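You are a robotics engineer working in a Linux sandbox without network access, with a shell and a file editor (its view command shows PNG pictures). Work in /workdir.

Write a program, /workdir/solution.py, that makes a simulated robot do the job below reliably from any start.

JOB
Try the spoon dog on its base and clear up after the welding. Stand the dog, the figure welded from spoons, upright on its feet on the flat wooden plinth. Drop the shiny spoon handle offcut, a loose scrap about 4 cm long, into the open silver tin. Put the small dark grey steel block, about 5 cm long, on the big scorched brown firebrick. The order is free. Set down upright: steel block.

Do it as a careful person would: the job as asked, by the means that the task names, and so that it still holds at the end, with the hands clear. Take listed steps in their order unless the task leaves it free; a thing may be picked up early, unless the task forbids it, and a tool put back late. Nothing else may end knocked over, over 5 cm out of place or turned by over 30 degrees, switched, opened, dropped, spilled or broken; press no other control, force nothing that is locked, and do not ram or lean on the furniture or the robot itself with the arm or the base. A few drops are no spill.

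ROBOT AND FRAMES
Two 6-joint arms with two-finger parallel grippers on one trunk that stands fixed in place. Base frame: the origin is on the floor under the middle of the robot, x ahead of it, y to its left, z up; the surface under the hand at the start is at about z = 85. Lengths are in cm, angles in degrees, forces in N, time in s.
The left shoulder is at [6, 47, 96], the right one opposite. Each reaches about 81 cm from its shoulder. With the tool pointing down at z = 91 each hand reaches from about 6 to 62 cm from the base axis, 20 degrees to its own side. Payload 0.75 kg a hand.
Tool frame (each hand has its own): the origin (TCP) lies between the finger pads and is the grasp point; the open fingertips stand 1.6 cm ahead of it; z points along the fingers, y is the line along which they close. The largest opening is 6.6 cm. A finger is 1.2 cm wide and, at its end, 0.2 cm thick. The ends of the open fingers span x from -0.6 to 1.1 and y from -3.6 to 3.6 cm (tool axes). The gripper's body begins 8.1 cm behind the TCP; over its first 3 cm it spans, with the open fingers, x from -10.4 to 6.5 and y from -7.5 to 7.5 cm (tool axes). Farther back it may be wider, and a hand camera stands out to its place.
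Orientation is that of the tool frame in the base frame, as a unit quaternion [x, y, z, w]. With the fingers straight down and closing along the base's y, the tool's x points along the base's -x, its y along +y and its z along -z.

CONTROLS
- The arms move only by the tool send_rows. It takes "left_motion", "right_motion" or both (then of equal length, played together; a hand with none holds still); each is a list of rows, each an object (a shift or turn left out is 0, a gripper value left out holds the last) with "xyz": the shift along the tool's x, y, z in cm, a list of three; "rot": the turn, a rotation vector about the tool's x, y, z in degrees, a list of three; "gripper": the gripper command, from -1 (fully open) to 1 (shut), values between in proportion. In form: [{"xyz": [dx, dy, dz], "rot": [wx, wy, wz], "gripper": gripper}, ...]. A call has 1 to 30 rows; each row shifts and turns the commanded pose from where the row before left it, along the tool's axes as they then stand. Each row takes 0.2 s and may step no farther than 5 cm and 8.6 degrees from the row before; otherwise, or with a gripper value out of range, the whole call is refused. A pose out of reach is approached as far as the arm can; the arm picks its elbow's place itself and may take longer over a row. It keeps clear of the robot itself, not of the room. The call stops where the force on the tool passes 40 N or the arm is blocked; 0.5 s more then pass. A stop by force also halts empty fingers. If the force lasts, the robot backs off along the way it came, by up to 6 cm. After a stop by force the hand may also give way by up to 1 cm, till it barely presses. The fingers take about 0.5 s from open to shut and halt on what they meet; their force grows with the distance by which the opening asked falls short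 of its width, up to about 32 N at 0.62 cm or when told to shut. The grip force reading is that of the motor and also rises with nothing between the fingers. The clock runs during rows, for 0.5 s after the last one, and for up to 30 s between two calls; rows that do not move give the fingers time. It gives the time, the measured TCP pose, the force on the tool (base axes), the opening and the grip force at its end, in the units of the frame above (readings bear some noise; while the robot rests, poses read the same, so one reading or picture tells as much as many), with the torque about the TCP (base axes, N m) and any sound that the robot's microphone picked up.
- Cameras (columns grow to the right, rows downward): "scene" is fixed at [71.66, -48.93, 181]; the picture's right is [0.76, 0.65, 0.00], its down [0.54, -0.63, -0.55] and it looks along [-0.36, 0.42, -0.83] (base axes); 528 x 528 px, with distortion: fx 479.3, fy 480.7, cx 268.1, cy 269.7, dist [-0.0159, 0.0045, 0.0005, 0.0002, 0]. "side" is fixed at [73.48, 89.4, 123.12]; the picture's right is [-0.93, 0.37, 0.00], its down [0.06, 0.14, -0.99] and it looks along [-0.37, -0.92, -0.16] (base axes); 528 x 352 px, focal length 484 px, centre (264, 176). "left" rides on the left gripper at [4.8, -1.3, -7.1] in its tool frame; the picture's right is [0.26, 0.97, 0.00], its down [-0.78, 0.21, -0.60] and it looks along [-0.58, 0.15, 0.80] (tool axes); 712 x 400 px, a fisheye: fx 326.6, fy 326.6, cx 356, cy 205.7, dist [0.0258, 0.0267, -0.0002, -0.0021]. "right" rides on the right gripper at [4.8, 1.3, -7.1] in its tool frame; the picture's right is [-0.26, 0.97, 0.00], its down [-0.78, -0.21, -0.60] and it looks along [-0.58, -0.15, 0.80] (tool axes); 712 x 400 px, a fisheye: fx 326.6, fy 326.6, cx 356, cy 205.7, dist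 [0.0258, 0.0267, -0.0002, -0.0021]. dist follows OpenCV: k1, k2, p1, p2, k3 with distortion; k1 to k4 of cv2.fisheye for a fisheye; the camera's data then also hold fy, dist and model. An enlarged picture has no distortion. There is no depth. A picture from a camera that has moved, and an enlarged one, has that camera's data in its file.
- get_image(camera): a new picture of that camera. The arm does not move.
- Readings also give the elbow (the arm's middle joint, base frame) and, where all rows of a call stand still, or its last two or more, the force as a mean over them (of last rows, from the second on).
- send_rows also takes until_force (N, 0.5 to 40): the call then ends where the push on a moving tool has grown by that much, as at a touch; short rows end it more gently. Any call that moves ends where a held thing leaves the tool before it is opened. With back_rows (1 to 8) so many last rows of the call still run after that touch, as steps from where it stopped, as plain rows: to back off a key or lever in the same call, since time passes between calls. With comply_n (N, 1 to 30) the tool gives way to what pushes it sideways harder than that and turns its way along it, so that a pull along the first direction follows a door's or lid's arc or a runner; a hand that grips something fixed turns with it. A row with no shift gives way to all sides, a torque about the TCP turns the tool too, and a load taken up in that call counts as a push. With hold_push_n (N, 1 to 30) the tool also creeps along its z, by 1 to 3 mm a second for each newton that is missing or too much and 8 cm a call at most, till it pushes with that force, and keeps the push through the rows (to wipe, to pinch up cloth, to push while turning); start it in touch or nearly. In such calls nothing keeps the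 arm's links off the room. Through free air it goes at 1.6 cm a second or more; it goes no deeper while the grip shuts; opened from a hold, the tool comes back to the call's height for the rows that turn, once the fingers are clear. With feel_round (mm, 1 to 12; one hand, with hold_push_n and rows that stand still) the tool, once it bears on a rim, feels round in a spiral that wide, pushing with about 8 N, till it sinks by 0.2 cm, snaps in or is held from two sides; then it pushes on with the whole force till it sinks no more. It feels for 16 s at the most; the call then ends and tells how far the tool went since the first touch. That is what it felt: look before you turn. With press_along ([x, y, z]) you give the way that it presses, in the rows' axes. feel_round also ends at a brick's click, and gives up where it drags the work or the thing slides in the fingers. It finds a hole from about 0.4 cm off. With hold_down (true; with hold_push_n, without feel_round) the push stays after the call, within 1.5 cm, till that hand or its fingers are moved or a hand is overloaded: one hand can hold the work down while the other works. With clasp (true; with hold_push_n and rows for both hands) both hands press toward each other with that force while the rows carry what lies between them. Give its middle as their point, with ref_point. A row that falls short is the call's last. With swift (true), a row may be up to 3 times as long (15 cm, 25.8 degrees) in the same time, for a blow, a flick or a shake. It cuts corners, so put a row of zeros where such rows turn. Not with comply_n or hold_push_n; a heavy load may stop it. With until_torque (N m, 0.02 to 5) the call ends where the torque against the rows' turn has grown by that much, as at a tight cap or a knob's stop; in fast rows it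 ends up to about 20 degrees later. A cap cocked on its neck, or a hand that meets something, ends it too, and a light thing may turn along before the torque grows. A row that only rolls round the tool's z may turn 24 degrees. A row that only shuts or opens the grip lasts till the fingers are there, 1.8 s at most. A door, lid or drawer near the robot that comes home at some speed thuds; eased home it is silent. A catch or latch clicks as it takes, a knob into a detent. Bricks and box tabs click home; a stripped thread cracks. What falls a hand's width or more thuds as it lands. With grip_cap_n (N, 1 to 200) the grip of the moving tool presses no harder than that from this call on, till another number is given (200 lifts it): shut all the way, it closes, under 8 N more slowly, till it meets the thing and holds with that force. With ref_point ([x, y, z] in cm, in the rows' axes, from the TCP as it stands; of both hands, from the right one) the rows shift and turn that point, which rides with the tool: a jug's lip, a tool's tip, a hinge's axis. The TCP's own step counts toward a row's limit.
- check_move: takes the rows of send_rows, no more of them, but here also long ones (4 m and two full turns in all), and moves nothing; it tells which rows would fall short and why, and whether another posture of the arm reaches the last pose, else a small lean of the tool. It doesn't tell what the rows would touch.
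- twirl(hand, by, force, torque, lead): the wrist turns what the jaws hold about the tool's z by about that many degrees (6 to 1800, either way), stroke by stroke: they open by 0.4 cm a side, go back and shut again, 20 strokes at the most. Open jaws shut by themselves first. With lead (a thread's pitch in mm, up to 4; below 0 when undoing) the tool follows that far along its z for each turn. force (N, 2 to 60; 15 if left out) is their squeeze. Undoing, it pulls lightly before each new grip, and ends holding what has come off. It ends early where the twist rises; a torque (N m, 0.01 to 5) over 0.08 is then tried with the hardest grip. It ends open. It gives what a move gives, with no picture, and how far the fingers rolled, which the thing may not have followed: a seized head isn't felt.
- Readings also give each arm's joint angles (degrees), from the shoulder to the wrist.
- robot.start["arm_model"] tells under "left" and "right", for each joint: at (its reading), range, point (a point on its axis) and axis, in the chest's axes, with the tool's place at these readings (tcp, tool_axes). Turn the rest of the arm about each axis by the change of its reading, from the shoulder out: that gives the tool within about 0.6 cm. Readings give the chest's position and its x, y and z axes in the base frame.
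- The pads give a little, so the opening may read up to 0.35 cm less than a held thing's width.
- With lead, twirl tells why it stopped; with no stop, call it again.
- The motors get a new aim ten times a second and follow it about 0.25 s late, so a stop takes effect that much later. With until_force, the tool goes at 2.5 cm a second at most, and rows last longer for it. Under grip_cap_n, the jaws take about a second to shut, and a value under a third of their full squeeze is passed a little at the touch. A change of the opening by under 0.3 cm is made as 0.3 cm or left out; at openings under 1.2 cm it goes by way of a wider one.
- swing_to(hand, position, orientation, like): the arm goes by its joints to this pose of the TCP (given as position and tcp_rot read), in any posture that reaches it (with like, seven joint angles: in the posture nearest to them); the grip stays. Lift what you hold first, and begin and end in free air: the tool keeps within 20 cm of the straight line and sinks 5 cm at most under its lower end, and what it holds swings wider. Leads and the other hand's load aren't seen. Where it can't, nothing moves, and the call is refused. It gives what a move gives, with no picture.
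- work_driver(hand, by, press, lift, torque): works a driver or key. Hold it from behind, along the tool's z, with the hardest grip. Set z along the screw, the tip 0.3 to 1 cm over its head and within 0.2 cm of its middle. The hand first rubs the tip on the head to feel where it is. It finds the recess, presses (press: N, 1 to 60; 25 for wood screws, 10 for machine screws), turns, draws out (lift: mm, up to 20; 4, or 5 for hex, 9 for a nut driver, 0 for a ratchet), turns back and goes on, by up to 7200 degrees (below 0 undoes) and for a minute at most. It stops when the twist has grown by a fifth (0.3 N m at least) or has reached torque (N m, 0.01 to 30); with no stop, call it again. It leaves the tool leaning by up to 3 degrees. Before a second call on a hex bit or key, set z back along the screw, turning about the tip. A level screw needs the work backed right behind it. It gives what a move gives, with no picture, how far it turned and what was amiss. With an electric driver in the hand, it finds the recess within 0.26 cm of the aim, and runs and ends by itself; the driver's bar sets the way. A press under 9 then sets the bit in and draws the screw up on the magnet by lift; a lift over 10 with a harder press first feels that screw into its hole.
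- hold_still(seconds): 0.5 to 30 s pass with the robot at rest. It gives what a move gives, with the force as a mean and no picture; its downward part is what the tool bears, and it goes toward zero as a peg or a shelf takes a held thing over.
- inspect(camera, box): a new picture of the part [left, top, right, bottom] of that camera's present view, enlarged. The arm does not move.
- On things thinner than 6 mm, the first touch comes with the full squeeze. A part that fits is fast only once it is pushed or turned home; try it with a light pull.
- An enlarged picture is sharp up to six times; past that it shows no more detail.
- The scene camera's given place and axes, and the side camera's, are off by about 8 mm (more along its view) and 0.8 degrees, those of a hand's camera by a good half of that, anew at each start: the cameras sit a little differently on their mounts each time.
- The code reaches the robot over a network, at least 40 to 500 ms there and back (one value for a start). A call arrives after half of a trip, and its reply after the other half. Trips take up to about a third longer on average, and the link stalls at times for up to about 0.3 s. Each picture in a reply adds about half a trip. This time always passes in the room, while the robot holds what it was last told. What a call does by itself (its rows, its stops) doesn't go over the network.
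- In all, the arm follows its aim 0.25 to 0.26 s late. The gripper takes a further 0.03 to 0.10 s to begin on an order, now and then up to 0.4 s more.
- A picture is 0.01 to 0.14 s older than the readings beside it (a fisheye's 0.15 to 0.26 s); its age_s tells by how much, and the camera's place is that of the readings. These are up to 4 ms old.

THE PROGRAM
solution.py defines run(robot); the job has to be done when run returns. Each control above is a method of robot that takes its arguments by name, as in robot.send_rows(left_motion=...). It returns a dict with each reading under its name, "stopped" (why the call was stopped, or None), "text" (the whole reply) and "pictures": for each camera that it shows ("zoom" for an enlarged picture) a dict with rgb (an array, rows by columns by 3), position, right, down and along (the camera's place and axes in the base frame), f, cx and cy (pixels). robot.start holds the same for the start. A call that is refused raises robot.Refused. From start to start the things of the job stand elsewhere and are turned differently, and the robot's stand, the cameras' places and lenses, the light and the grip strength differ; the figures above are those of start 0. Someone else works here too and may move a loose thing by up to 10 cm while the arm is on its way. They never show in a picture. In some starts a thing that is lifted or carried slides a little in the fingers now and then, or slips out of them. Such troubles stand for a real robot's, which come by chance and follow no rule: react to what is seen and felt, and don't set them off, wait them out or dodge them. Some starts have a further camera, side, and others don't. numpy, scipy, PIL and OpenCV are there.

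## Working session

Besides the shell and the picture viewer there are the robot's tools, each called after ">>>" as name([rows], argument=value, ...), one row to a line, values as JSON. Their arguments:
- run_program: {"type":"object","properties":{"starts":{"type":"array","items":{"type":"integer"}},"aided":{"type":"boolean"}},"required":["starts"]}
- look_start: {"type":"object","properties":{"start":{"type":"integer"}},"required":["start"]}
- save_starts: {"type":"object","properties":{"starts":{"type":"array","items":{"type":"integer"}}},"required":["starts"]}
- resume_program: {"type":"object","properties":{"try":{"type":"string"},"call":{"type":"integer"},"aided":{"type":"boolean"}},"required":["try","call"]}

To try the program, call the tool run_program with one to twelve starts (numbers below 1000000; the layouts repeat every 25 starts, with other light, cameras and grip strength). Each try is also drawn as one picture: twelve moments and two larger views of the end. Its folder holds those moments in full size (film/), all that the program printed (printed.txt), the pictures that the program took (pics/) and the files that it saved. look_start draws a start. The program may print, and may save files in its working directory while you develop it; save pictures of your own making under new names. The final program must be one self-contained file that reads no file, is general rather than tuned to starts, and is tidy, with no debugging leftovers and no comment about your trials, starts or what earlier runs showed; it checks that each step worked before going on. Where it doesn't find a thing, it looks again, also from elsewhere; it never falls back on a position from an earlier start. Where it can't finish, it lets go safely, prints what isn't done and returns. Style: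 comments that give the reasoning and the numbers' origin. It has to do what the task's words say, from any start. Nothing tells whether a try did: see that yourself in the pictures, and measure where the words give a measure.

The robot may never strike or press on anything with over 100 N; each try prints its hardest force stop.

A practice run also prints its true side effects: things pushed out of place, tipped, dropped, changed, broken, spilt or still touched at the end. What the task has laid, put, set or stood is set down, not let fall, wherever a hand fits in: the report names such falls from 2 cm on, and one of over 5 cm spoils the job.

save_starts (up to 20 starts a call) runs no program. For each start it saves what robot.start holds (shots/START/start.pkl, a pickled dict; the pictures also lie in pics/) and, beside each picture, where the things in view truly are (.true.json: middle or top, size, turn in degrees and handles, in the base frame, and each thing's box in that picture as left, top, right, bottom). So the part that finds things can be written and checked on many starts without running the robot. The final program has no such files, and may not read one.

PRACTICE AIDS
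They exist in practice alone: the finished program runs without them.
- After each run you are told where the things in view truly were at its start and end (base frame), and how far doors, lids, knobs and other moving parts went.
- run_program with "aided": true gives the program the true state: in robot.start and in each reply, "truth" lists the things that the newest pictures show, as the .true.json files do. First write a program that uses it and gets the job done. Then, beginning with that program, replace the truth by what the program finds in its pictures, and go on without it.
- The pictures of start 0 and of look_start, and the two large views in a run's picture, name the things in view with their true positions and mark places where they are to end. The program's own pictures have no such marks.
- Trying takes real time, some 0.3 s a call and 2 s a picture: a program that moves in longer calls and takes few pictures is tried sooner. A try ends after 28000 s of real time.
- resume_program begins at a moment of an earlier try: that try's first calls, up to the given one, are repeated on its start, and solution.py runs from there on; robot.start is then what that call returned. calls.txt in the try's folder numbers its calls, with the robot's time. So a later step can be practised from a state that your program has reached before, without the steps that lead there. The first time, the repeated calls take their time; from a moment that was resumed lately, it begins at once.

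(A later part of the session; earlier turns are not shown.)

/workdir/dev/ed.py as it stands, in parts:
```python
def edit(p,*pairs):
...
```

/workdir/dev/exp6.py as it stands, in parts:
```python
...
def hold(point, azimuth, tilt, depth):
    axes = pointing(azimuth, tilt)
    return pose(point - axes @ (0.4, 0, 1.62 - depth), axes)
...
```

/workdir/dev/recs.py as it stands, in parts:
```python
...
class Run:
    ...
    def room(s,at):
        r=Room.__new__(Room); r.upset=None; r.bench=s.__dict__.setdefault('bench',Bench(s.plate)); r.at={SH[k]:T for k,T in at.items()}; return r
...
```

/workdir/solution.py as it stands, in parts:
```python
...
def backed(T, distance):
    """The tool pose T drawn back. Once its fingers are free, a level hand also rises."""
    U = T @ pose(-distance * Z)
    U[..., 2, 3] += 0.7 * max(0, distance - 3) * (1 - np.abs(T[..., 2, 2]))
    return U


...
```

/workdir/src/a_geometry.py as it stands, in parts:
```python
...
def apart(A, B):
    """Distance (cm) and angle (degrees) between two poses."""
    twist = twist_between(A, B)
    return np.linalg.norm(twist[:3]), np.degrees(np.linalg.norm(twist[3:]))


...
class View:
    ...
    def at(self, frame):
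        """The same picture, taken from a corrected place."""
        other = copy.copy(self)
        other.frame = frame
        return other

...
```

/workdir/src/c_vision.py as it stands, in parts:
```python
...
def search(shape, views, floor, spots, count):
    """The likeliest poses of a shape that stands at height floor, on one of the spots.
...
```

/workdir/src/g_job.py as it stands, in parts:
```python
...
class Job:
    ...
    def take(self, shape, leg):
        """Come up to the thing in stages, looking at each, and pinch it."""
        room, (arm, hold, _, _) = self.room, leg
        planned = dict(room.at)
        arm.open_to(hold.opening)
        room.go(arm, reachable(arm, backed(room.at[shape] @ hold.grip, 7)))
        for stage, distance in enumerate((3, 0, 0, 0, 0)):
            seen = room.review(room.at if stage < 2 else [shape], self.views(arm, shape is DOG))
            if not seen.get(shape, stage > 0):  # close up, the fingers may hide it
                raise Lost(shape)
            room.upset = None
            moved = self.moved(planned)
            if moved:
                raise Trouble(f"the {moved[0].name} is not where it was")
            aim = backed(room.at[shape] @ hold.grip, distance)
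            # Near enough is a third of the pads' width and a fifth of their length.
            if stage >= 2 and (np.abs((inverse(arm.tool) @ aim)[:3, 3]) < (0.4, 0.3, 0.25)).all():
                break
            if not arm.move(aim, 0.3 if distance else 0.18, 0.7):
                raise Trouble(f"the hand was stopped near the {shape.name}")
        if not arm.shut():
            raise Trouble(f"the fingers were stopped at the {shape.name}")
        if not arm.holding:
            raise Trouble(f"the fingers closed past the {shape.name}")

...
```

View /workdir/view/a.png

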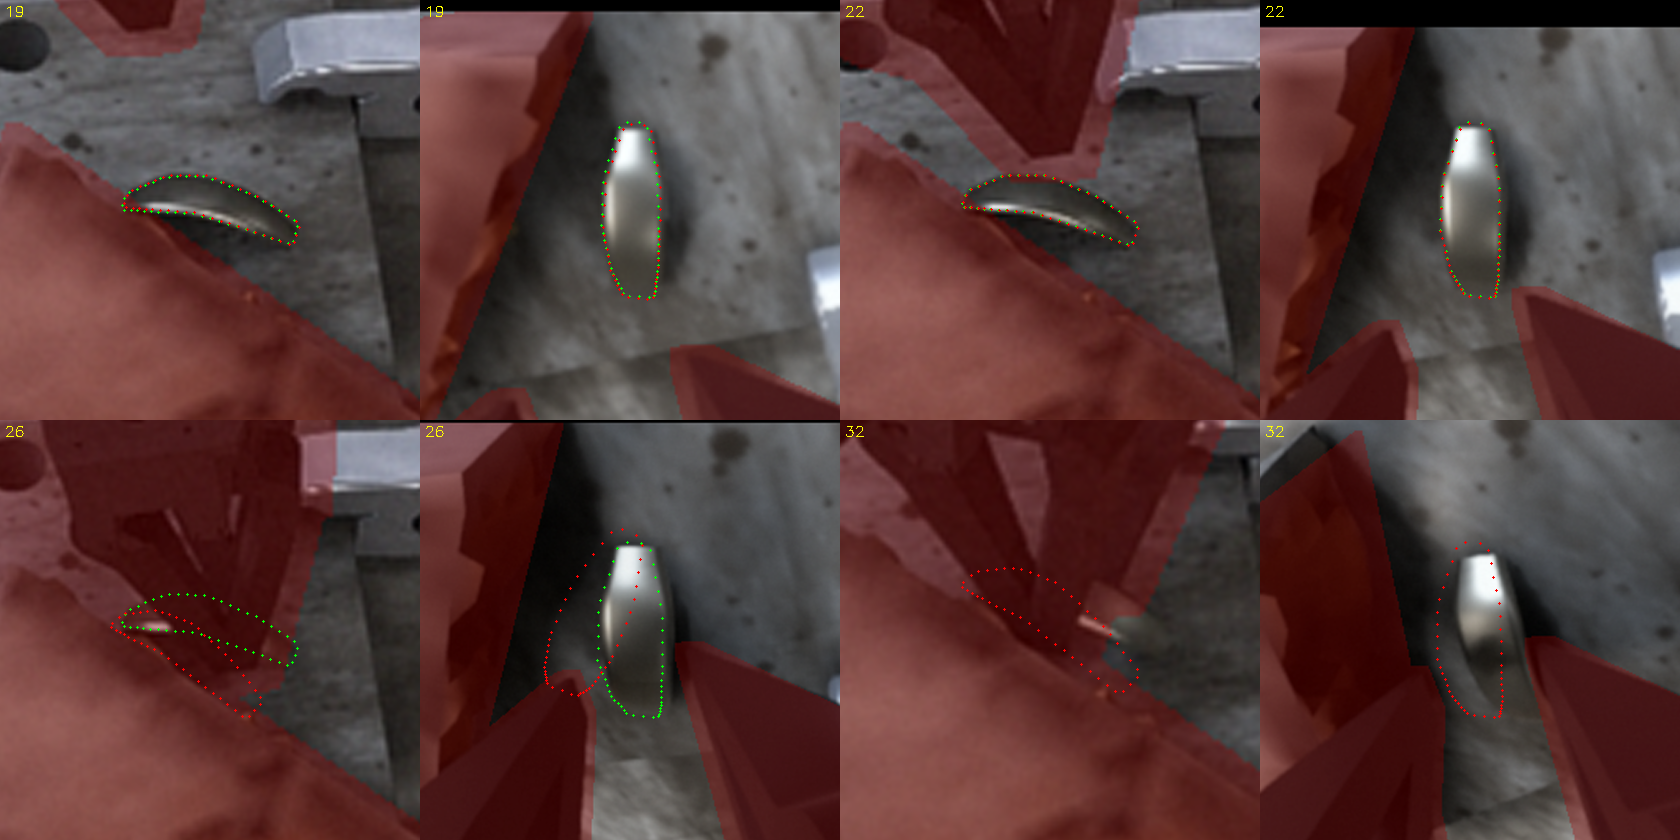

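```bash
cd /workdir/dev && cat > q41.py <<'E'
# for each 'shut' in logged runs: the sequence of seeks of the planned shape before it; report jumps
import glob,re,sys,numpy as np
tot={}
for f in sorted(glob.glob('/workdir/runs/0[2-9]*/out.txt')):
    if f.split('/')[-2][:3]<'025': continue
    cur=None; seq=[]
    for l in open(f):
        m=re.search(r'PLAN (.*?) (left|right)',l)
        if m: cur=m.group(1); seq=[]; continue
        m=re.search(r'seek (.*?) (True|False) (\S+) 2nd (\S+) \[(.*?)\] (-?\d+).*?true \[(.*?)\] yaw (-?\d+)',l)
        if m and m.group(1)==cur:
            seq.append((int(l[1:l.index(']')]),m.group(2),float(m.group(3)),np.array(m.group(5).split(),float),int(m.group(6)),np.array(m.group(7).split(),float),int(m.group(8))))
        if ('shut' in l or 'TROUBLE' in l) and cur:
            for k in range(2,len(seq)):
                a,b=seq[k-1],seq[k]; d=np.linalg.norm((a[3]-b[3])[:2]); t=abs((a[4]-b[4]+90)%180-90)
                tot.setdefault(cur,[]).append((d,t))
                if d>.3 or t>6 or b[1]=='False':
                    print(f.split('/')[-2],cur,'stage',k,b[0],b[1],'sc',a[2],b[2],'jump %.2f %d'%(d,t),'true jump %.2f %d'%(np.linalg.norm((a[5]-b[5])[:2]),abs((a[6]-b[6]+90)%180-90)))
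            cur=None
for k,v in tot.items(): v=np.array(v); print(k,len(v),np.percentile(v,[50,90,97],axis=0).round(2).T)
E
python3 q41.py
```

```text
025_start2 offcut stage 2 87 True sc 0.64 0.63 jump 0.79 2 true jump 0.00 0
025_start2 offcut stage 3 90 True sc 0.63 0.6 jump 0.68 1 true jump 0.00 0
026_start120 offcut stage 2 85 True sc 0.61 0.62 jump 0.77 6 true jump 0.00 0
026_start120 offcut stage 3 89 True sc 0.62 0.57 jump 0.82 4 true jump 0.00 0
028_start1 steel block stage 2 250 False sc 0.51 0.36 jump 10.21 48 true jump 0.00 0
028_start1 steel block stage 2 271 True sc 0.37 0.45 jump 1.03 85 true jump 0.00 0
028_start7 offcut stage 2 78 True sc 0.66 0.55 jump 5.47 15 true jump 0.00 0
029_start0 offcut stage 2 86 True sc 0.57 0.51 jump 0.74 1 true jump 0.00 0
029_start0 offcut stage 3 92 True sc 0.51 0.51 jump 0.34 1 true jump 0.00 0
029_start0 offcut stage 2 180 True sc 0.61 0.43 jump 0.56 0 true jump 0.00 0
029_start0 offcut stage 3 183 True sc 0.43 0.51 jump 0.51 4 true jump 0.00 0
029_start8 offcut stage 2 138 True sc 0.63 0.61 jump 0.33 1 true jump 0.00 0
031_start210 offcut stage 2 56 True sc 0.71 0.65 jump 0.62 4 true jump 0.00 0
038_start244 offcut stage 2 26 True sc 0.53 0.48 jump 1.02 24 true jump 0.00 0
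038_start244 offcut stage 3 32 False sc 0.48 0.41 jump 1.42 51 true jump 0.41 7
steel block 74 [[0.02 0.04 0.05]
 [0.   1.   1.  ]]
spoon dog 80 [[0.02 0.06 0.07]
 [0.   1.   1.  ]]
offcut 82 [[ 0.04  0.61  0.93]
 [ 1.    2.   11.13]]
```

```bash
cd /workdir && python3 - <<'E'
import sys; sys.path.insert(0,'dev')
from ed import edit
edit('src/g_job.py',
("""        for stage, distance in enumerate((3, 0, 0, 0, 0)):
            seen =""","""        for stage, distance in enumerate((3, 0, 0, 0, 0)):
            before = room.at[shape]
            seen ="""),
("""            aim = backed(room.at[shape] @ hold.grip, distance)
""","""            # Between the fingers a small thing is half hidden and its outline may slide onto a
            # shadow. A sound fit repeats to a millimetre and a degree or two.
            if stage >= 2 and shape.small and np.greater(apart(before, room.at[shape]), (0.3, 5)).any():
                room.at[shape] = before
            aim = backed(room.at[shape] @ hold.grip, distance)
"""))
E
./build.sh dev/log.py && python3 -c "import ast;ast.parse(open('solution.py').read())" && cat src/a_geometry.py src/b_shapes.py
```

```text
"""Stand the spoon dog on its plinth, put the steel block on the firebrick, drop the offcut into the tin.

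Things are found by matching their known outlines with the edges in the pictures. The arms'
readings are too rough for a dog whose back is 8 mm wide, so each hand picture is matched with
a map of the bench's stains, which tells where the hand really is. A planner picks the order,
the arm, the hold and the place for each thing. Every step is checked, by sight or by the
fingers' gap, and what has been moved, has slid or has fallen is sought and planned for anew.
"""

import copy
from collections import namedtuple
from functools import partial
from itertools import permutations, product

import cv2
import numpy as np
from scipy.sparse import csr_matrix
from scipy.sparse.csgraph import dijkstra
from scipy.spatial import ConvexHull, cKDTree
from scipy.spatial.transform import Rotation


# ------------------------------------------------------------------ geometry
# Lengths are in cm. A pose is a 4 x 4 matrix. A "twist" is a small shift and a
# small turn (rotation vector, radians) along the base's axes.

X, Y, Z = np.eye(3)


def unit(v):
    return v / np.linalg.norm(v, axis=-1, keepdims=True).clip(1e-9)


def turn(axis, degrees):
    return cv2.Rodrigues(np.radians(degrees) * np.asarray(axis, float))[0]


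def pose(position=(0, 0, 0), axes=np.eye(3)):
    T = np.eye(4)
    T[:3, :3], T[:3, 3] = axes, position
    return T


def shifted(T, shift):
    return pose(T[:3, 3] + shift, T[:3, :3])


def apply(T, points):
    return np.asarray(points, float) @ T[:3, :3].T + T[:3, 3]


def inverse(T):
    return np.linalg.inv(T)


def heading(T):
    """Degrees from the base's x to the pose's x, seen from above."""
    return np.degrees(np.arctan2(T[1, 0], T[0, 0]))


def lean(T):
    """Degrees by which the pose's z is off the vertical."""
    return np.degrees(np.arccos(min(T[2, 2], 1)))


def twisted(T, twist):
    """The pose T, turned about its own origin and shifted."""
    return pose(T[:3, 3] + twist[:3], cv2.Rodrigues(np.array(twist[3:], float))[0] @ T[:3, :3])


def twist_between(A, B):
    """The twist that takes pose A to pose B."""
    return np.r_[B[:3, 3] - A[:3, 3], Rotation.from_matrix(B[:3, :3] @ A[:3, :3].T).as_rotvec()]


def apart(A, B):
    """Distance (cm) and angle (degrees) between two poses."""
    twist = twist_between(A, B)
    return np.linalg.norm(twist[:3]), np.degrees(np.linalg.norm(twist[3:]))


def line(A, B, step=1.0, degrees=3.0):
    """Poses along the straight way from A (left out) to B."""
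    distance, angle = apart(A, B)
    count = int(max(1, np.ceil(distance / step), np.ceil(angle / degrees)))
    twist = twist_between(A, B)
    return [twisted(A, twist * (k + 1) / count) for k in range(count)]


class View:
    """A picture and its camera; frame is the camera's pose (right, down, along)."""

    def __init__(self, picture):
        self.rgb = np.ascontiguousarray(picture["rgb"])
        u, _, vt = np.linalg.svd(np.column_stack([picture[k] for k in ("right", "down", "along")]))
        self.frame = pose(picture["position"], u @ vt)
        self.focal = np.array([picture["f"], picture.get("fy", picture["f"])], float)
        self.centre = np.array([picture["cx"], picture["cy"]], float)
        self.lens = picture.get("model")
        self.dist = np.array(picture.get("dist", np.zeros(5)), float)
        # The tone has two channels, brightness and warmth (red over blue). In logarithms a
        # contrast is the same in light and in shade; the 30 keeps the grain of the blacks
        # from counting. Warmth is faint and grainy, so it is doubled and smoothed more.
        logs = np.log(self.rgb.astype(np.float32) + 30)
        self.tone = np.dstack([cv2.GaussianBlur(logs.mean(2), (0, 0), 0.7),
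                               cv2.GaussianBlur(2 * (logs[..., 0] - logs[..., 2]), (0, 0), 1.3)])
        self.open = np.ones(self.rgb.shape[:2], np.uint8)  # 0 where the robot hides the room
        self.shrunk = {}

    @property
    def eye(self):
        return self.frame[:3, 3]

    def at(self, frame):
        """The same picture, taken from a corrected place."""
        other = copy.copy(self)
        other.frame = frame
        return other

    def without(self, hulls, margin=2):
        """The same picture, with convex bodies (each a set of points) counted as unseen."""
        other = copy.copy(self)
        hidden = np.zeros_like(self.open)
        for points in hulls:
            cv2.fillConvexPoly(hidden, cv2.convexHull(self.project(points).astype(np.int32)), 1)
        other.open = self.open & (1 - cv2.dilate(hidden, np.ones((2 * margin + 1,) * 2)))
        return other

    def project(self, points):
        q = (np.asarray(points, float) - self.eye) @ self.frame[:3, :3]
        k = self.dist  # OpenCV's lens models, held in check far outside the picture
        if self.lens == "fisheye":
            r = np.hypot(q[..., 0], q[..., 1]) + 1e-9
            angle = np.arctan2(r, q[..., 2])
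            a2 = np.minimum(angle, 1.5) ** 2
            xy = q[..., :2] * (angle * (1 + a2 * (k[0] + a2 * (k[1] + a2 * (k[2] + a2 * k[3])))) / r)[..., None]
        else:
            xy = q[..., :2] / np.maximum(q[..., 2:], 1e-3)
            if self.lens == "radial":
                x, y = xy[..., 0], xy[..., 1]
                r2 = np.minimum(x * x + y * y, 1.5)
                gain = 1 + r2 * (k[0] + r2 * (k[1] + r2 * k[4]))
                xy = np.stack([x * gain + 2 * k[2] * x * y + k[3] * (r2 + 2 * x * x),
                               y * gain + 2 * k[3] * x * y + k[2] * (r2 + 2 * y * y)], -1)
        return (xy * self.focal + self.centre).clip(-1e4, 1e4)

    def sample(self, image, uv):
        """Values of a picture-sized array at the pixels uv (0 outside the picture)."""
        flat = uv.reshape(-1, uv.shape[-2], 2).astype(np.float32)
        values = cv2.remap(image, flat[..., 0], flat[..., 1], cv2.INTER_LINEAR)
        return values.reshape(uv.shape[:-1] + image.shape[2:])

    def shows(self, uv):
        """Whether the pixels lie in the picture, off its blurred border, and are not hidden."""
        height, width = self.open.shape
        within = (uv > 4).all(-1) & (uv[..., 0] < width - 5) & (uv[..., 1] < height - 5)
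        return within & (self.sample(self.open, uv) > 0)


# -------------------------------------------------------------------- shapes
# Shapes and sizes were measured in enlarged pictures; where a thing stands is always
# looked up anew. A shape's frame has its origin under its middle, x along its length.
# An edge is a row of nine numbers: a point, its direction, and a face's normal (the
# edge shows where that face does; zero for an edge that shows from everywhere).

BENCH, PLATE_TOP = 85.0, 87.0  # the welding plate is 2 cm thick


def outline(corners, step, closed=False, facing=(0, 0, 0)):
    """Edges about step apart along a chain of points."""
    P = np.asarray(corners, float)
    P = np.vstack([P, P[:1]]) if closed else P
    run = np.r_[0, np.cumsum(np.linalg.norm(np.diff(P, axis=0), axis=1))]
    count = max(1, int(round(run[-1] / step)))
    at = (np.arange(count) + 0.5) * run[-1] / count
    i = np.searchsorted(run, at) - 1
    along = unit(P[i + 1] - P[i])
    return np.hstack([P[i] + along * (at - run[i])[:, None], along, np.tile(facing, (count, 1))])


def oval(heel, tip, across, egg=0.0):
    """The rim of a spoon's bowl, which narrows toward the tip; with egg = 0 an ellipse."""
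    heel, tip, a = np.array(heel), np.array(tip), np.linspace(0, 2 * np.pi, 72, endpoint=False)
    width = np.sin(a) * (1 - egg * np.cos(a))
    return (heel + tip) / 2 + np.outer(np.cos(a), tip - heel) / 2 + np.outer(width, across)


def ring(x, y, z, radius):
    return oval((x - radius, y, z), (x + radius, y, z), (0, radius, 0))


def strip(nodes, step):
    """Both edges of a flat handle given by nodes (x, y, z, half width along y)."""
    nodes = np.array(nodes, float)
    return np.vstack([outline(nodes[:, :3] + side * nodes[:, 3:] * Y, step) for side in (-1, 1)])


def mirrored(edges):
    return np.vstack([edges, edges * np.tile([1, -1, 1], edges.shape[1] // 3)])


def rectangle(length, width):
    return np.array([(-1, -1), (1, -1), (1, 1), (-1, 1)]) * [length / 2, width / 2]


def prism(corners, height, step):
    """The edges of a slab with these corners (anticlockwise)."""
    foot = np.c_[corners, np.zeros(len(corners))]
    edges = []
    for a, b in zip(foot, np.roll(foot, -1, 0)):
        out = unit(np.cross(b - a, Z))
        edges += [outline([a + height * Z, b + height * Z], step), outline([a, b], step, facing=out)]
        edges += [outline([c, c + height * Z], 2 * step, facing=out) for c in (a, b)]
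    return np.vstack(edges)


def depth_in(corners, points):
    """How far inside the corners' convex hull the points lie, seen from above."""
    hull = cv2.convexHull(np.asarray(corners)[:, :2].astype(np.float32))[:, 0]
    inward = unit(np.roll(hull, -1, 0) - hull)[:, ::-1] * [-1, 1]
    return (np.asarray(points)[..., :2] @ inward.T - (hull * inward).sum(1)).min(-1)


def filled(corners, z, step):
    """Points all over a convex polygon."""
    P = np.asarray(corners, float)[:, :2]
    grid = np.stack(np.meshgrid(*[np.arange(a + step / 2, b, step) for a, b in zip(P.min(0), P.max(0))]), -1)
    inner = grid.reshape(-1, 2)[depth_in(P, grid.reshape(-1, 2)) > 0]
    return np.c_[inner, np.full(len(inner), z)]


def border(corners, z, margin, step):
    """Points round a polygon, margin outside it (inside it for a negative margin)."""
    edges = outline(np.c_[corners, np.full(len(corners), z)], step, closed=True)
    return edges[:, :3] + margin * np.cross(edges[:, 3:6], Z)


def carried(T, edges):
    """The edges of a shape that has the pose T."""
    return np.hstack([apply(T, edges[:, :3]), edges[:, 3:6] @ T[:3, :3].T, edges[:, 6:] @ T[:3, :3].T])


# A way to lie: the thing's pose in the level frame of its look. Hooked, it hangs in a bolt hole.
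Rest = namedtuple("Rest", "frame look hooked", defaults=[False])
# A quality in which a thing differs from what is round it, by how much, from which height
# up, and what that counts in a score beside the edges' 1.
Cue = namedtuple("Cue", "quality contrast lowest weight", defaults=[0, 0.7])


class Shape:
    """What a thing looks like and what room it takes.

    parts: convex sets of points that together make up the thing.
    cell: the grid of the search. headings: the range in which to seek.
    enough: the score from which a match is believed, between those of true and false matches.
    """

    def __init__(self, name, edges, parts, cell, headings, enough, cue=None):
        self.name, self.edges, self.parts = name, edges, parts
        self.cell, self.headings, self.enough, self.cue = cell, headings, enough, cue
        self.rests = [Rest(np.eye(4), self)]
        corners = np.vstack(parts)
        self.soles = corners[corners[:, 2] < 0.25]
        self.radius, self.height = np.hypot(*corners[:, :2].T).max(), corners[:, 2].max()
        self.footprint = cv2.convexHull(corners[:, :2].astype(np.float32))[:, 0].astype(float)
        self.body = np.vstack([edges[:, :3]] + [filled(p, p[:, 2].max(), 1.0) for p in parts])
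        self.middle, self.small = self.body.mean(0), self.radius < 4
        outermost = corners[ConvexHull(corners, qhull_options="QJ").vertices]  # thinned out, for speed
        self.outermost = outermost[np.unique(np.round(outermost / (self.radius / 6)), axis=0, return_index=True)[1]]
        # Any long edge in the room matches one side of a small thing, but it runs on past the ends.
        length, width = self.footprint.max(0)
        self.beyond = [outline([(end * (length + 0.5), y, z), (end * (length + 2.5), y, z)], 0.3)
                       for end in (-1, 1) for y in np.linspace(-width, width, 5) for z in (0, self.height)
                       if self.small]

    def may_lie(self, down, look=None, sunk=0.0):
        """Add the rest in which this direction of the thing points down, sunk so deep into a hole."""
        down = unit(np.array(down, float))
        axes = turn(unit(np.cross(down, -Z)), np.degrees(np.arccos(-down[2])))
        corners = np.vstack(self.parts) @ axes.T
        level = corners[:, 2].min() + sunk

        def shown(points):  # one sees some 4 mm down into a hole
            return points[(points[:, :3] @ axes.T)[:, 2] > level - 0.4]

        corners = shown(np.vstack(self.parts)) @ axes.T
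        frame = pose(-np.r_[(corners.min(0) + corners.max(0))[:2] / 2, level], axes)
        parts = [apply(frame, shown(part)).clip((-np.inf, -np.inf, 0)) for part in self.parts]
        look = look or Shape(self.name, carried(frame, shown(self.edges)), parts, self.cell, self.headings,
                             self.enough, None if sunk else self.cue)  # a hole's rim would spoil the cue
        self.rests.append(Rest(frame, look, sunk > 0))

    def rest(self, T, flat=False):
        """The rest that is nearest to the pose T; with flat, of those that need no hole."""
        return max(self.rests, key=lambda rest: rest.frame[2, :3] @ T[2, :3] - 2 * (flat and rest.hooked))

    def resting(self, T, floor):
        """The pose under T in which the thing would lie on a floor at this height."""
        frame = self.rest(T, flat=True).frame
        level = T @ inverse(frame)
        return pose(np.r_[level[:2, 3], floor], turn(Z, heading(level))) @ frame


def slab(name, corners, height, cell, headings, enough, cue):
    solid = np.vstack([np.c_[corners, np.full(len(corners), z)] for z in (0, height)])
    shape = Shape(name, prism(corners, height, 2.5 * cell), [solid], cell, headings, enough, cue)
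    shape.body = np.vstack([shape.body, border(corners, height, 0, 0.3)])  # so close that no finger's edge fits between
    return shape


def dome(rim, bulge):
    """A spoon's bowl, as a part."""
    return np.vstack([rim[::4], (rim[::4] + rim.mean(0)) / 2 + bulge])


def lengths(nodes):
    """The straight lengths of a handle, as parts."""
    ends = [np.array([(x, y - w, z), (x, y + w, z)]) for x, y, z, w in nodes]
    return [np.vstack(pair) for pair in zip(ends, ends[1:])]


# The dog stands on the rims of two spoon bowls; head and ears are three more.
FOOT = oval((-8.6, 3.0, 0), (-1.79, 3.22, 0), (0.27, 2.04, 0), 0.16)
HEAD = oval((4.89, 0, 11.74), (12.13, 0, 11.14), (0, 2.13, 0), 0.17)
EAR = oval((5.83, 1.28, 12.35), (5.21, 2.53, 16.75), (0.07, 1.36, -0.38), 0.23)
LEG = [(-8.76, 2.65, 0.44, 0.28), (-10.12, 2.41, 2.31, 0.15), (-7.37, 1.61, 7.96, 0.67),
       (-8.76, 1.17, 10.72, 0.81), (-9.39, 1.01, 12.04, 0.42)]
BACK = [(-8.75, 0, 10.59, 0.38), (-7.67, 0, 10.58, 0.67), (-3.07, 0, 10.11, 0.42),
        (2.46, 0, 9.43, 0.24), (3.74, 0, 10.23, 0.29), (4.76, 0, 11.77, 0.28)]
TAIL = [(-9.62, 0, 10.71, 0.13), (-10.96, 0, 12.46, 0.2), (-11.69, 0, 14.43, 0.49),
        (-11.93, 0, 16.63, 0.84), (-12.04, 0, 18.24, 0.54)]
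DOG = Shape("spoon dog",
            np.vstack([mirrored(np.vstack([outline(FOOT, 0.6, True), outline(EAR, 0.6, True), strip(LEG, 0.6)])),
                       outline(HEAD, 0.6, True), strip(BACK, 0.6), strip(TAIL, 0.6)]),
            [part * [1, side, 1] for part in [dome(FOOT, 0.9 * Z), dome(EAR, -0.6 * X)] + lengths(LEG)
             for side in (-1, 1)] + [dome(HEAD, 0.9 * Z)] + lengths(BACK) + lengths(TAIL),
            cell=0.25, headings=(0, 360), enough=0.33)

# The offcut is an arch on its two ends. It glints all over, with plain metal round it.
ARCH = [(-2.18, 0, 0.03, 0.24), (-1.3, 0, 0.66, 0.53), (-0.3, 0, 0.99, 0.57), (1, 0, 0.68, 0.5), (2.1, 0, 0.2, 0.34)]
OFFCUT = Shape("offcut",
               np.vstack([strip(ARCH, 0.22)] + [outline([(x, -w, z), (x, w, z)], 0.22) for x, _, z, w in ARCH[::4]]),
               [np.vstack(lengths(ARCH))], cell=0.12, headings=(0, 360), enough=0.5, cue=Cue("busy", 0.4))

# Darkness leads to the block but does not prove it: its top shines, and behind the plate all is dark.
BLOCK = slab("steel block", rectangle(5, 2), 2.4, 0.15, (0, 180), 0.44, Cue("dark", 0.5, weight=0))
PLINTH = slab("plinth", rectangle(26, 13), 2.5, 0.35, (0, 180), 0.72, Cue("warm", 0.8))
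BRICK = slab("firebrick", [(-12.24, -1.97), (7.56, -9.42), (12.86, 4.5), (-0.27, 9.54)], 2.87,
             0.35, (0, 360), 0.4, Cue("warm", 0.25, 2.8))
BRICK.body = np.vstack([BRICK.body, outline([(-0.51, 9.79, 2.87), (-12.48, -1.72, 2.87)], 0.3)[:, :3]])  # 3.5 mm of jags

# How things lie after a fall: the faces of their hulls that are stable under their weight.
for way_down in ((0.62, 0, -0.78), (-0.1, 0.98, 0.17), (-0.1, -0.98, 0.17)):  # on its nose or a side
    DOG.may_lie(way_down)
for way_down in ((0.23, 0, 0.97), (0, 0.98, -0.2)):  # upside down or on edge
    OFFCUT.may_lie(way_down)
for way_down in ((0.47, 0, -0.88), (-0.47, 0, -0.88)):  # or hooked by its crown, with one end down a hole
    OFFCUT.may_lie(way_down, sunk=1.8)
BLOCK.may_lie(Y, slab(BLOCK.name, rectangle(5, 2.4), 2, BLOCK.cell, BLOCK.headings, BLOCK.enough, BLOCK.cue))

TIN_RADIUS, TIN_HEIGHT = 5.0, 11.5
TIN = Shape("tin", outline(ring(0, 0, TIN_HEIGHT, TIN_RADIUS - 0.1), 0.6, True),
            [np.vstack([ring(0, 0, z, TIN_RADIUS)[::3] for z in (0, TIN_HEIGHT)])],
            cell=0.25, headings=(0, 1), enough=0.55)

# The plate's frame lies in its top. It has eight bolt holes and lies about square to the robot.
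PLATE_CORNERS = rectangle(30.9, 57.4)
HOLES = [(x, y) for x in (-13.95, 13.8) for y in (-23.33, -8.0, 6.5, 20.6)]
PLATE = Shape("welding plate",
              np.vstack([outline(ring(x, y, 0, 0.8), 0.45, True) for x, y in HOLES]
                        + [prism(PLATE_CORNERS, 2, 1.3) - [0, 0, 2, 0, 0, 0, 0, 0, 0]]),
              [np.c_[PLATE_CORNERS, np.zeros(4)]], cell=0.25, headings=(-20, 20), enough=0.35)


def finger_edges(gap):
    """The fingers' outline as a hand camera sees it: tip, inner and outer edge (tool frame)."""
    one = np.vstack([outline([(0.88, 0, 1.62), (-0.08, 0, 1.62)], 0.14),
                     outline([(-0.08, 0, 1.62), (-1.76, 0.46, -3)], 0.2),
                     outline([(0.88, 0.2, 1.62), (1.6, 1.75, -2)], 0.17)])
    one[:, 1] += gap / 2
    return mirrored(one)


def finger_parts(gap):
    """Each finger as two convex parts, a wedge and the knuckle on its camera side."""
    wedge = [(x, y, 1.62) for x in (-0.08, 0.88) for y in (0, 0.2)]
    wedge += [(x, y, -7) for x in (-3.2, 2.6) for y in (0.85, 3.9)]
    knuckle = np.vstack([oval((1.0, y, -5.4), (3.45, y, -5.4), (0, 0, 1.25))[::6] for y in (0.65, 2.8)])
    knuckle = np.vstack([knuckle, [(1.9, 0.55, -3.6), (1.9, 2.6, -3.6)]])
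    return [(part + gap / 2 * Y) * [1, side, 1] for part in (np.array(wedge), knuckle) for side in (-1, 1)]
```

```bash
cd /workdir && cat src/f_plans.py
```

```text
# --------------------------------------------------------------------- plans
# Costs only rank the choices. One unit is about as bad as a hand leaning 40 degrees, a place
# 3 cm off the middle, a joint at the end of its range, or a metre of free way.

# grip: the tool's pose in the thing's frame. leaning: the thing's pose on its place when it is let go.
Hold = namedtuple("Hold", "grip opening cost leaning", defaults=[np.eye(4)])
Leg = namedtuple("Leg", "arm hold target last")  # one carry, to a tool pose; last unless it is a relay


def holds(point, depth, opening, azimuths, tilts, rolls=(0,), cost=0.0):
    """Ways to pinch a thing at a point, depth cm behind the fingertips. Straight down is best."""
    found = []
    for azimuth, tilt, roll in product(azimuths, tilts, rolls):
        axes = turn(Z, azimuth) @ turn(X, roll) @ pointing(0, tilt)
        grip = pose(point - axes @ (0.4, 0, 1.62 - depth), axes)
        tips = apply(grip, np.vstack(finger_parts(opening)))[:, 2].min()
        awry = abs(np.sin(np.radians(2 * azimuth)))
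        found.append(Hold(shifted(grip, max(0, 0.1 - tips) * Z), opening,  # the tips stay 1 mm off the ground
                          cost + abs(tilt) / 40 + (roll / 15) ** 2 + awry))
    return found


def flat_holds(point, slope, depth, opening):
    """Ways to pinch a strip that runs along x by its faces, with the fingers lying level."""
    found = []
    for side, askew, roll in product((-90, 90), range(-50, 51, 10), (-90, 90)):
        axes = turn(Y, slope) @ pointing(side + askew, 90) @ turn(Z, roll)
        found.append(Hold(pose(point - axes @ (0.4, 0, 1.62 - depth), axes), opening, (askew / 40) ** 2))
    return found


# The pads reach 1.2 cm back from the fingertips. The dog's back is a strip 8 by 2 mm:
# pinched by its edges it could creep round, so it is taken by its faces, where it slopes by
# 7 degrees. That is 1.5 cm ahead of the centre of gravity, so that one finger can prop it up.
# The offcut may lie close to the brick: the jaws open little, and may come a bit askew.
DOG_PINCH = np.array([-0.4, 0, 9.78])
HOLDS = {rest.look: flat_holds(DOG_PINCH, 7, 0.7, 3.6) for rest in DOG.rests}
HOLDS[OFFCUT] = [hold for point, cost in (((-0.2, 0, 0.85), 0), ((0.5, 0, 0.75), 0.4)) for hold in holds(
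    point, 0.55, 2.2, (0, 180, -12, 12, 168, 192), range(-30, 31, 15), (0, -9, 9, -15, 15), cost)]
HOLDS[BLOCK] = (holds((0, 0, 1.5), 0.8, 5.0, (0, 180), range(-45, 46, 15))
                + holds((0, 0, 1.5), 0.8, FULL_GAP, (90, 270), range(-45, 46, 15), cost=1.5)
                + [hold for x in (-1.4, 0, 1.4) for hold in holds(  # where it stands close to something
                    (x, 0, 1.9), 0.5, 3.2, (0, 180), range(-30, 31, 15), (0, -12, 12), 1.5 + abs(x) / 2)])
# An offcut that has fallen may lie far out or any way up, so more ways to it are needed.
# Hooked, it is only 3 mm over the plate, so there the fingertips go down till they touch.
for rest in OFFCUT.rests:
    if rest.hooked:
        more = [hold._replace(grip=shifted(hold.grip, -0.1 * Z))
                for hold in holds((0, 0, 0), 0, 2.2, (0, 180, -12, 12, 168, 192), range(-30, 31, 10))]
    else:
        more = holds(apply(rest.frame, (-0.2, 0, 0.85)), 0.8, 2.4, (0, 180, -25, 25, 155, 205),
                     range(-45, 46, 15), range(-30, 31, 15), cost=3)
    HOLDS[rest.look] = HOLDS.get(rest.look, []) + [hold._replace(grip=inverse(rest.frame) @ hold.grip) for hold in more]
# A block on its side is taken by its ends, with the hand leaning one way, and the hand leans
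# the other way to stand it up. That makes 70 degrees; it topples the last 20 (40 would do).
ON_EDGE = pose(Y, turn(X, -20)) @ pose(-Y)
HOLDS[BLOCK.rests[1].look] = [Hold(inverse(BLOCK.rests[1].frame) @ hold.grip, FULL_GAP, hold.cost, ON_EDGE)
                              for hold in holds((0, 0, 1.1), 0.6, FULL_GAP, (90, 270), range(-50, 51, 5))]
BASES = {DOG: PLINTH, BLOCK: BRICK, OFFCUT: TIN}


def backed(T, distance):
    """The tool pose T drawn back. Once its fingers are free, a level hand also rises."""
    U = T @ pose(-distance * Z)
    U[..., 2, 3] += 0.7 * max(0, distance - 3) * (1 - np.abs(T[..., 2, 2]))
    return U


def stands_on(corners, shape, T, margin):
    """Whether a shape at the pose (or poses) T stands inside these corners."""
    feet = shape.soles @ np.swapaxes(T[..., :3, :3], -1, -2) + T[..., None, :3, 3]
    return depth_in(corners, feet).min(-1) > margin


def spread_out(frame, xs, ys):
    """Level poses on a grid in a frame, at headings 15 degrees apart, and their (x, y, heading)."""
    numbers = np.array(list(product(xs, ys, range(0, 360, 15))), float)
    return np.array([frame @ pose((x, y, 0), turn(Z, angle)) for x, y, angle in numbers]), numbers


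def strain(arm, T):
    """A cost for working at the tool poses T: none with 12 degrees left in each joint.

    With the elbow nearly straight, friction reads as a large force and sets off false stops.
    """
    slack = np.minimum.reduce([arm.slack(U) for U in (T, backed(T, 3), pose(LIFT * Z) @ T)])
    straight = (1 - (arm.posture(T)[..., 2] - 32) / 25).clip(0)
    return np.where(slack > 0, (1 - slack / 12).clip(0) + straight, np.inf)


def wraps(arm, A, B):
    """Whether the short way between two tool poses would roll the forearm past its stop."""
    return np.abs(arm.posture(A) - arm.posture(B))[..., 3] > 180


class Planner:
    """Chooses the arm, the hold and the place for a thing, from where all things are now."""

    def __init__(self, room, shape, failed=(), holder=None):
        """failed: legs that went wrong. holder: the arm and the hold in which the thing is, if it is."""
        self.room, self.shape, self.failed, self.holder = room, shape, failed, holder
        self.obstacles = room.obstacles(but=shape)
        self.places, self.costs = self.final_places()
        self.body, self.known = cKDTree(shape.body), {}

    def final_places(self):
        """Poses on the base, within 3 cm of its middle and 0.9 cm inside its edge, and their costs."""
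        base = BASES[self.shape]
        if base is TIN:
            return None, None
        top = self.room.at[base] @ pose(np.r_[base.footprint.mean(0), base.height])
        places, numbers = spread_out(top, np.arange(-3, 3.1, 1.5), np.arange(-3, 3.1, 1.5))
        off = np.hypot(*numbers[:, :2].T)
        costs = off / 3 + (base is PLINTH) * 1.5 * np.abs(np.sin(np.radians(numbers[:, 2])))  # the dog lengthwise
        good = stands_on(self.room.parts([base])[0], self.shape, places, 0.9) & (off < 3.1)
        return places[good], costs[good]

    def drops(self, arm):
        """Tool poses over the tin. Rolled over, the hand has its camera on top and sees in."""
        mouth = self.room.at[TIN][:3, 3] + TIN_HEIGHT * Z
        bearing = np.degrees(np.arctan2(*(mouth - arm.foot)[1::-1]))
        poses, costs = [], []
        for swing, tilt, roll, short in product((0, -15, 15, -30, 30), range(0, 91, 10),
                                                (0, -145, 145, -160, 160), (0, 1, 2)):
            axes = pointing(bearing + swing, tilt) @ turn(Z, roll)
            # The flatter the fingers lie, the higher they must be to keep 2.5 cm off the rim.
            spot = mouth + (2.5 + 3 * (tilt / 90) ** 2) * Z - short * turn(Z, bearing) @ X
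            poses.append(pose(spot - axes @ (0.4, 0, 1.1), axes))
            costs.append(abs(swing) / 30 + abs(tilt - 40) / 60 + 2 * (roll == 0) + short ** 2)
        return np.array(poses), np.array(costs)

    def crowding(self, arm, hold, T):
        """A cost for how close the hand, on its way to and from T, comes to anything."""
        body = apply(T @ inverse(hold.grip), self.shape.body)
        way = [backed(T, d) for d in (0, 1.5, 3)] + [reachable(arm, backed(T, d)) for d in (5, 7)]
        points = (body, *self.obstacles)
        own, dog, tin, low = np.min([self.room.clearance(arm, U, hold.opening, points) for U in way], 0)
        if self.holder and hold is self.holder[1]:
            own = 1
        # The hand is placed to within 0.25 cm. What tips over easily needs more room than that.
        if min(own, dog - 0.7, tin - 0.7, low) < 0.25:
            return np.inf
        shortfalls = np.array([0.9 - own, 0.9 - low, 2 - low, 2.5 - tin, 2.5 - dog, 4.5 - dog]).clip(0)
        return shortfalls @ (2, 2, 0.5, 1, 1.5, 0.5)

    def free(self, place):
        """Whether the thing is 3 cm off dog and tin here and 1.5 off the rest, but for what it stands on."""
        return all(np.isinf(self.body.query(apply(inverse(place), points[points[:, 2] > place[2, 3] + 0.2]),
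                                            distance_upper_bound=margin)[0]).all()
                   for points, margin in zip(self.obstacles, (3, 3, 1.5)))

    def endings(self, arm, hold):
        """The best three (cost, tool pose) at which this hold finishes the thing's journey."""
        key = arm.side, (None if self.places is None else id(hold))  # over the tin, one hold is like another
            dropped = self.places is None
            targets, costs = self.drops(arm) if dropped else (self.places @ hold.leaning @ hold.grip, self.costs)
            turning = np.abs(arm.posture(targets) - arm.posture(self.room.at[self.shape] @ hold.grip))[:, 5]
            costs = costs + strain(arm, targets) + turning / 300
            found = [(np.inf, None)] * 3
            for k in np.argsort(costs)[:40]:  # crowding is slow to reckon, so only for those that may win
                if costs[k] < found[-1][0] - 0.3 and (dropped or self.free(targets[k] @ inverse(hold.grip))):
                    found = cheapest(found + [(costs[k] + self.crowding(arm, hold, targets[k]), targets[k])])[:3]
            self.known[key] = [ending for ending in found if ending[1] is not None]

    def stopovers(self, rest):
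        """Places on the plate, or on its own base, where the thing could wait for another hold."""
        room, look = self.room, rest.look
        places = spread_out(room.bench.plate, np.arange(-14, 14, 1.5), np.arange(-27, 28, 1.5))[0]
        middles = places[:, :3, 3] + places[:, :3, :3] @ look.soles.mean(0)
        places[:, 2, 3] = room.ground(middles, self.shape)
        good = (places[:, 2, 3] == PLATE_TOP) & stands_on(room.bench.corners, look, places, 1.0)
        for slab in (PLINTH, BRICK):
            if slab in room.at:
                corners = room.parts([slab])[0]
                good &= depth_in(corners, middles) < -2
                good |= (slab is BASES[self.shape]) & stands_on(corners, look, places, 1.0)
        return places[good] @ rest.frame

    def carrying(self, leg, place):
        """A cost for the way of a leg that begins with the thing at this place."""
        end = shifted(leg.target, LIFT * Z) if self.places is not None or not leg.last else leg.target
        return self.room.route(leg.arm, place @ leg.hold.grip, end, 2.0, self.shape, leg.hold.grip)[0] / 100

    def takes(self, place, ways):
        """The (cost, arm, hold) by which the thing can be taken at a place, the best first."""
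        takes = []
        for arm, hold in ways:
            cost = hold.cost + strain(arm, place @ hold.grip)
            cost += sum(leg.arm is arm and apart(leg.hold.grip, hold.grip)[1] < 8 for leg in self.failed)
            if np.isfinite(cost):
                takes.append((cost + self.crowding(arm, hold, place @ hold.grip), arm, hold))
        return cheapest(take for take in takes if np.isfinite(take[0]))

    def finishes(self, place, takes):
        """The (cost, leg) that bring the thing from a place to the end of its journey, the best first."""
        return cheapest((take + cost, Leg(arm, hold, T, True))
                        for take, arm, hold in takes for cost, T in self.endings(arm, hold)
                        if not wraps(arm, place @ hold.grip, T))

    def plan(self):
        """The cost and the legs of the journey: one if a single hold can do it, else two."""
        here = self.room.at[self.shape]
        ways = product(self.room.arms, HOLDS[self.shape.rest(here).look])
        takes = [(0, *self.holder)] if self.holder else self.takes(here, ways)
        best, tried = (np.inf, None), []
        for cost, leg in self.finishes(here, takes):  # finding a way is slow, so only legs that differ are tried
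            ends = here @ leg.hold.grip, leg.target
            if len(tried) < 8 and cost < best[0] - 1 and not any(
                    arm is leg.arm and max(apart(*pair)[1] for pair in zip(ends, others)) < 25
                    for arm, others in tried):
                tried.append((leg.arm, ends))
                best = cheapest([best, (cost + self.carrying(leg, here), [leg])])[0]
        return self.relay(here, takes[:24]) if takes and not best[1] else best

    def relay(self, here, takes):
        """The cost and the legs of a journey by the stopover that suits two holds best."""
        rest = self.shape.rest(here, flat=True) if self.shape is OFFCUT else self.shape.rests[0]
        places = self.stopovers(rest)
        gives = cheapest((hold.cost + cost, arm, hold, T) for arm, hold in product(self.room.arms, HOLDS[rest.look])
                         for cost, T in self.endings(arm, hold)[:1])[:40]
        if not gives:
            return np.inf, None

        def awkwardness(cost, arm, hold, other_end):
            T = places @ hold.grip
            return cost + strain(arm, T) + np.where(wraps(arm, other_end, T), np.inf, 0)

        brought = np.array([awkwardness(cost, arm, hold, here @ hold.grip) for cost, arm, hold in takes])
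        fetched = np.array([awkwardness(*give) for give in gives])
        far = np.linalg.norm(places[:, :3] - here[:3], axis=1) @ [0.3, 0, 0, 0.03]  # a little for turn and shift
        costs = brought.min(0) + fetched.min(0) + far
        journeys = [(np.inf, None, None)] * 6
        for k in np.argsort(costs)[:400]:
            if costs[k] < journeys[-1][0] - 0.5 and self.free(places[k]):
                firsts = [(brought[i, k], Leg(*takes[i][1:], places[k] @ takes[i][2].grip, False))
                          for i in np.argsort(brought[:, k])[:3]]
                cost, first = cheapest((cost + self.crowding(*leg[:3]), leg) for cost, leg in firsts)[0]
                ways = [gives[i][1:3] for i in np.argsort(fetched[:, k])[:3] if np.isfinite(cost)]
                for more, second in self.finishes(places[k], self.takes(places[k], ways))[:1]:
                    journeys = cheapest(journeys + [(cost + more + far[k], places[k], [first, second])])[:6]
        totals = [(3 + cost + self.carrying(legs[0], here) + self.carrying(legs[1], place), legs)
                  for cost, place, legs in journeys if legs]  # 3 for the risk in handling a thing twice
        return cheapest([(np.inf, None)] + totals)[0]

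    def leg(self):
        """The next carry."""
        self.debug, legs = self.plan()
        if not legs:
            raise Trouble(f"no hand can take the {self.shape.name} to the {BASES[self.shape].name}")
        return legs[0]
```

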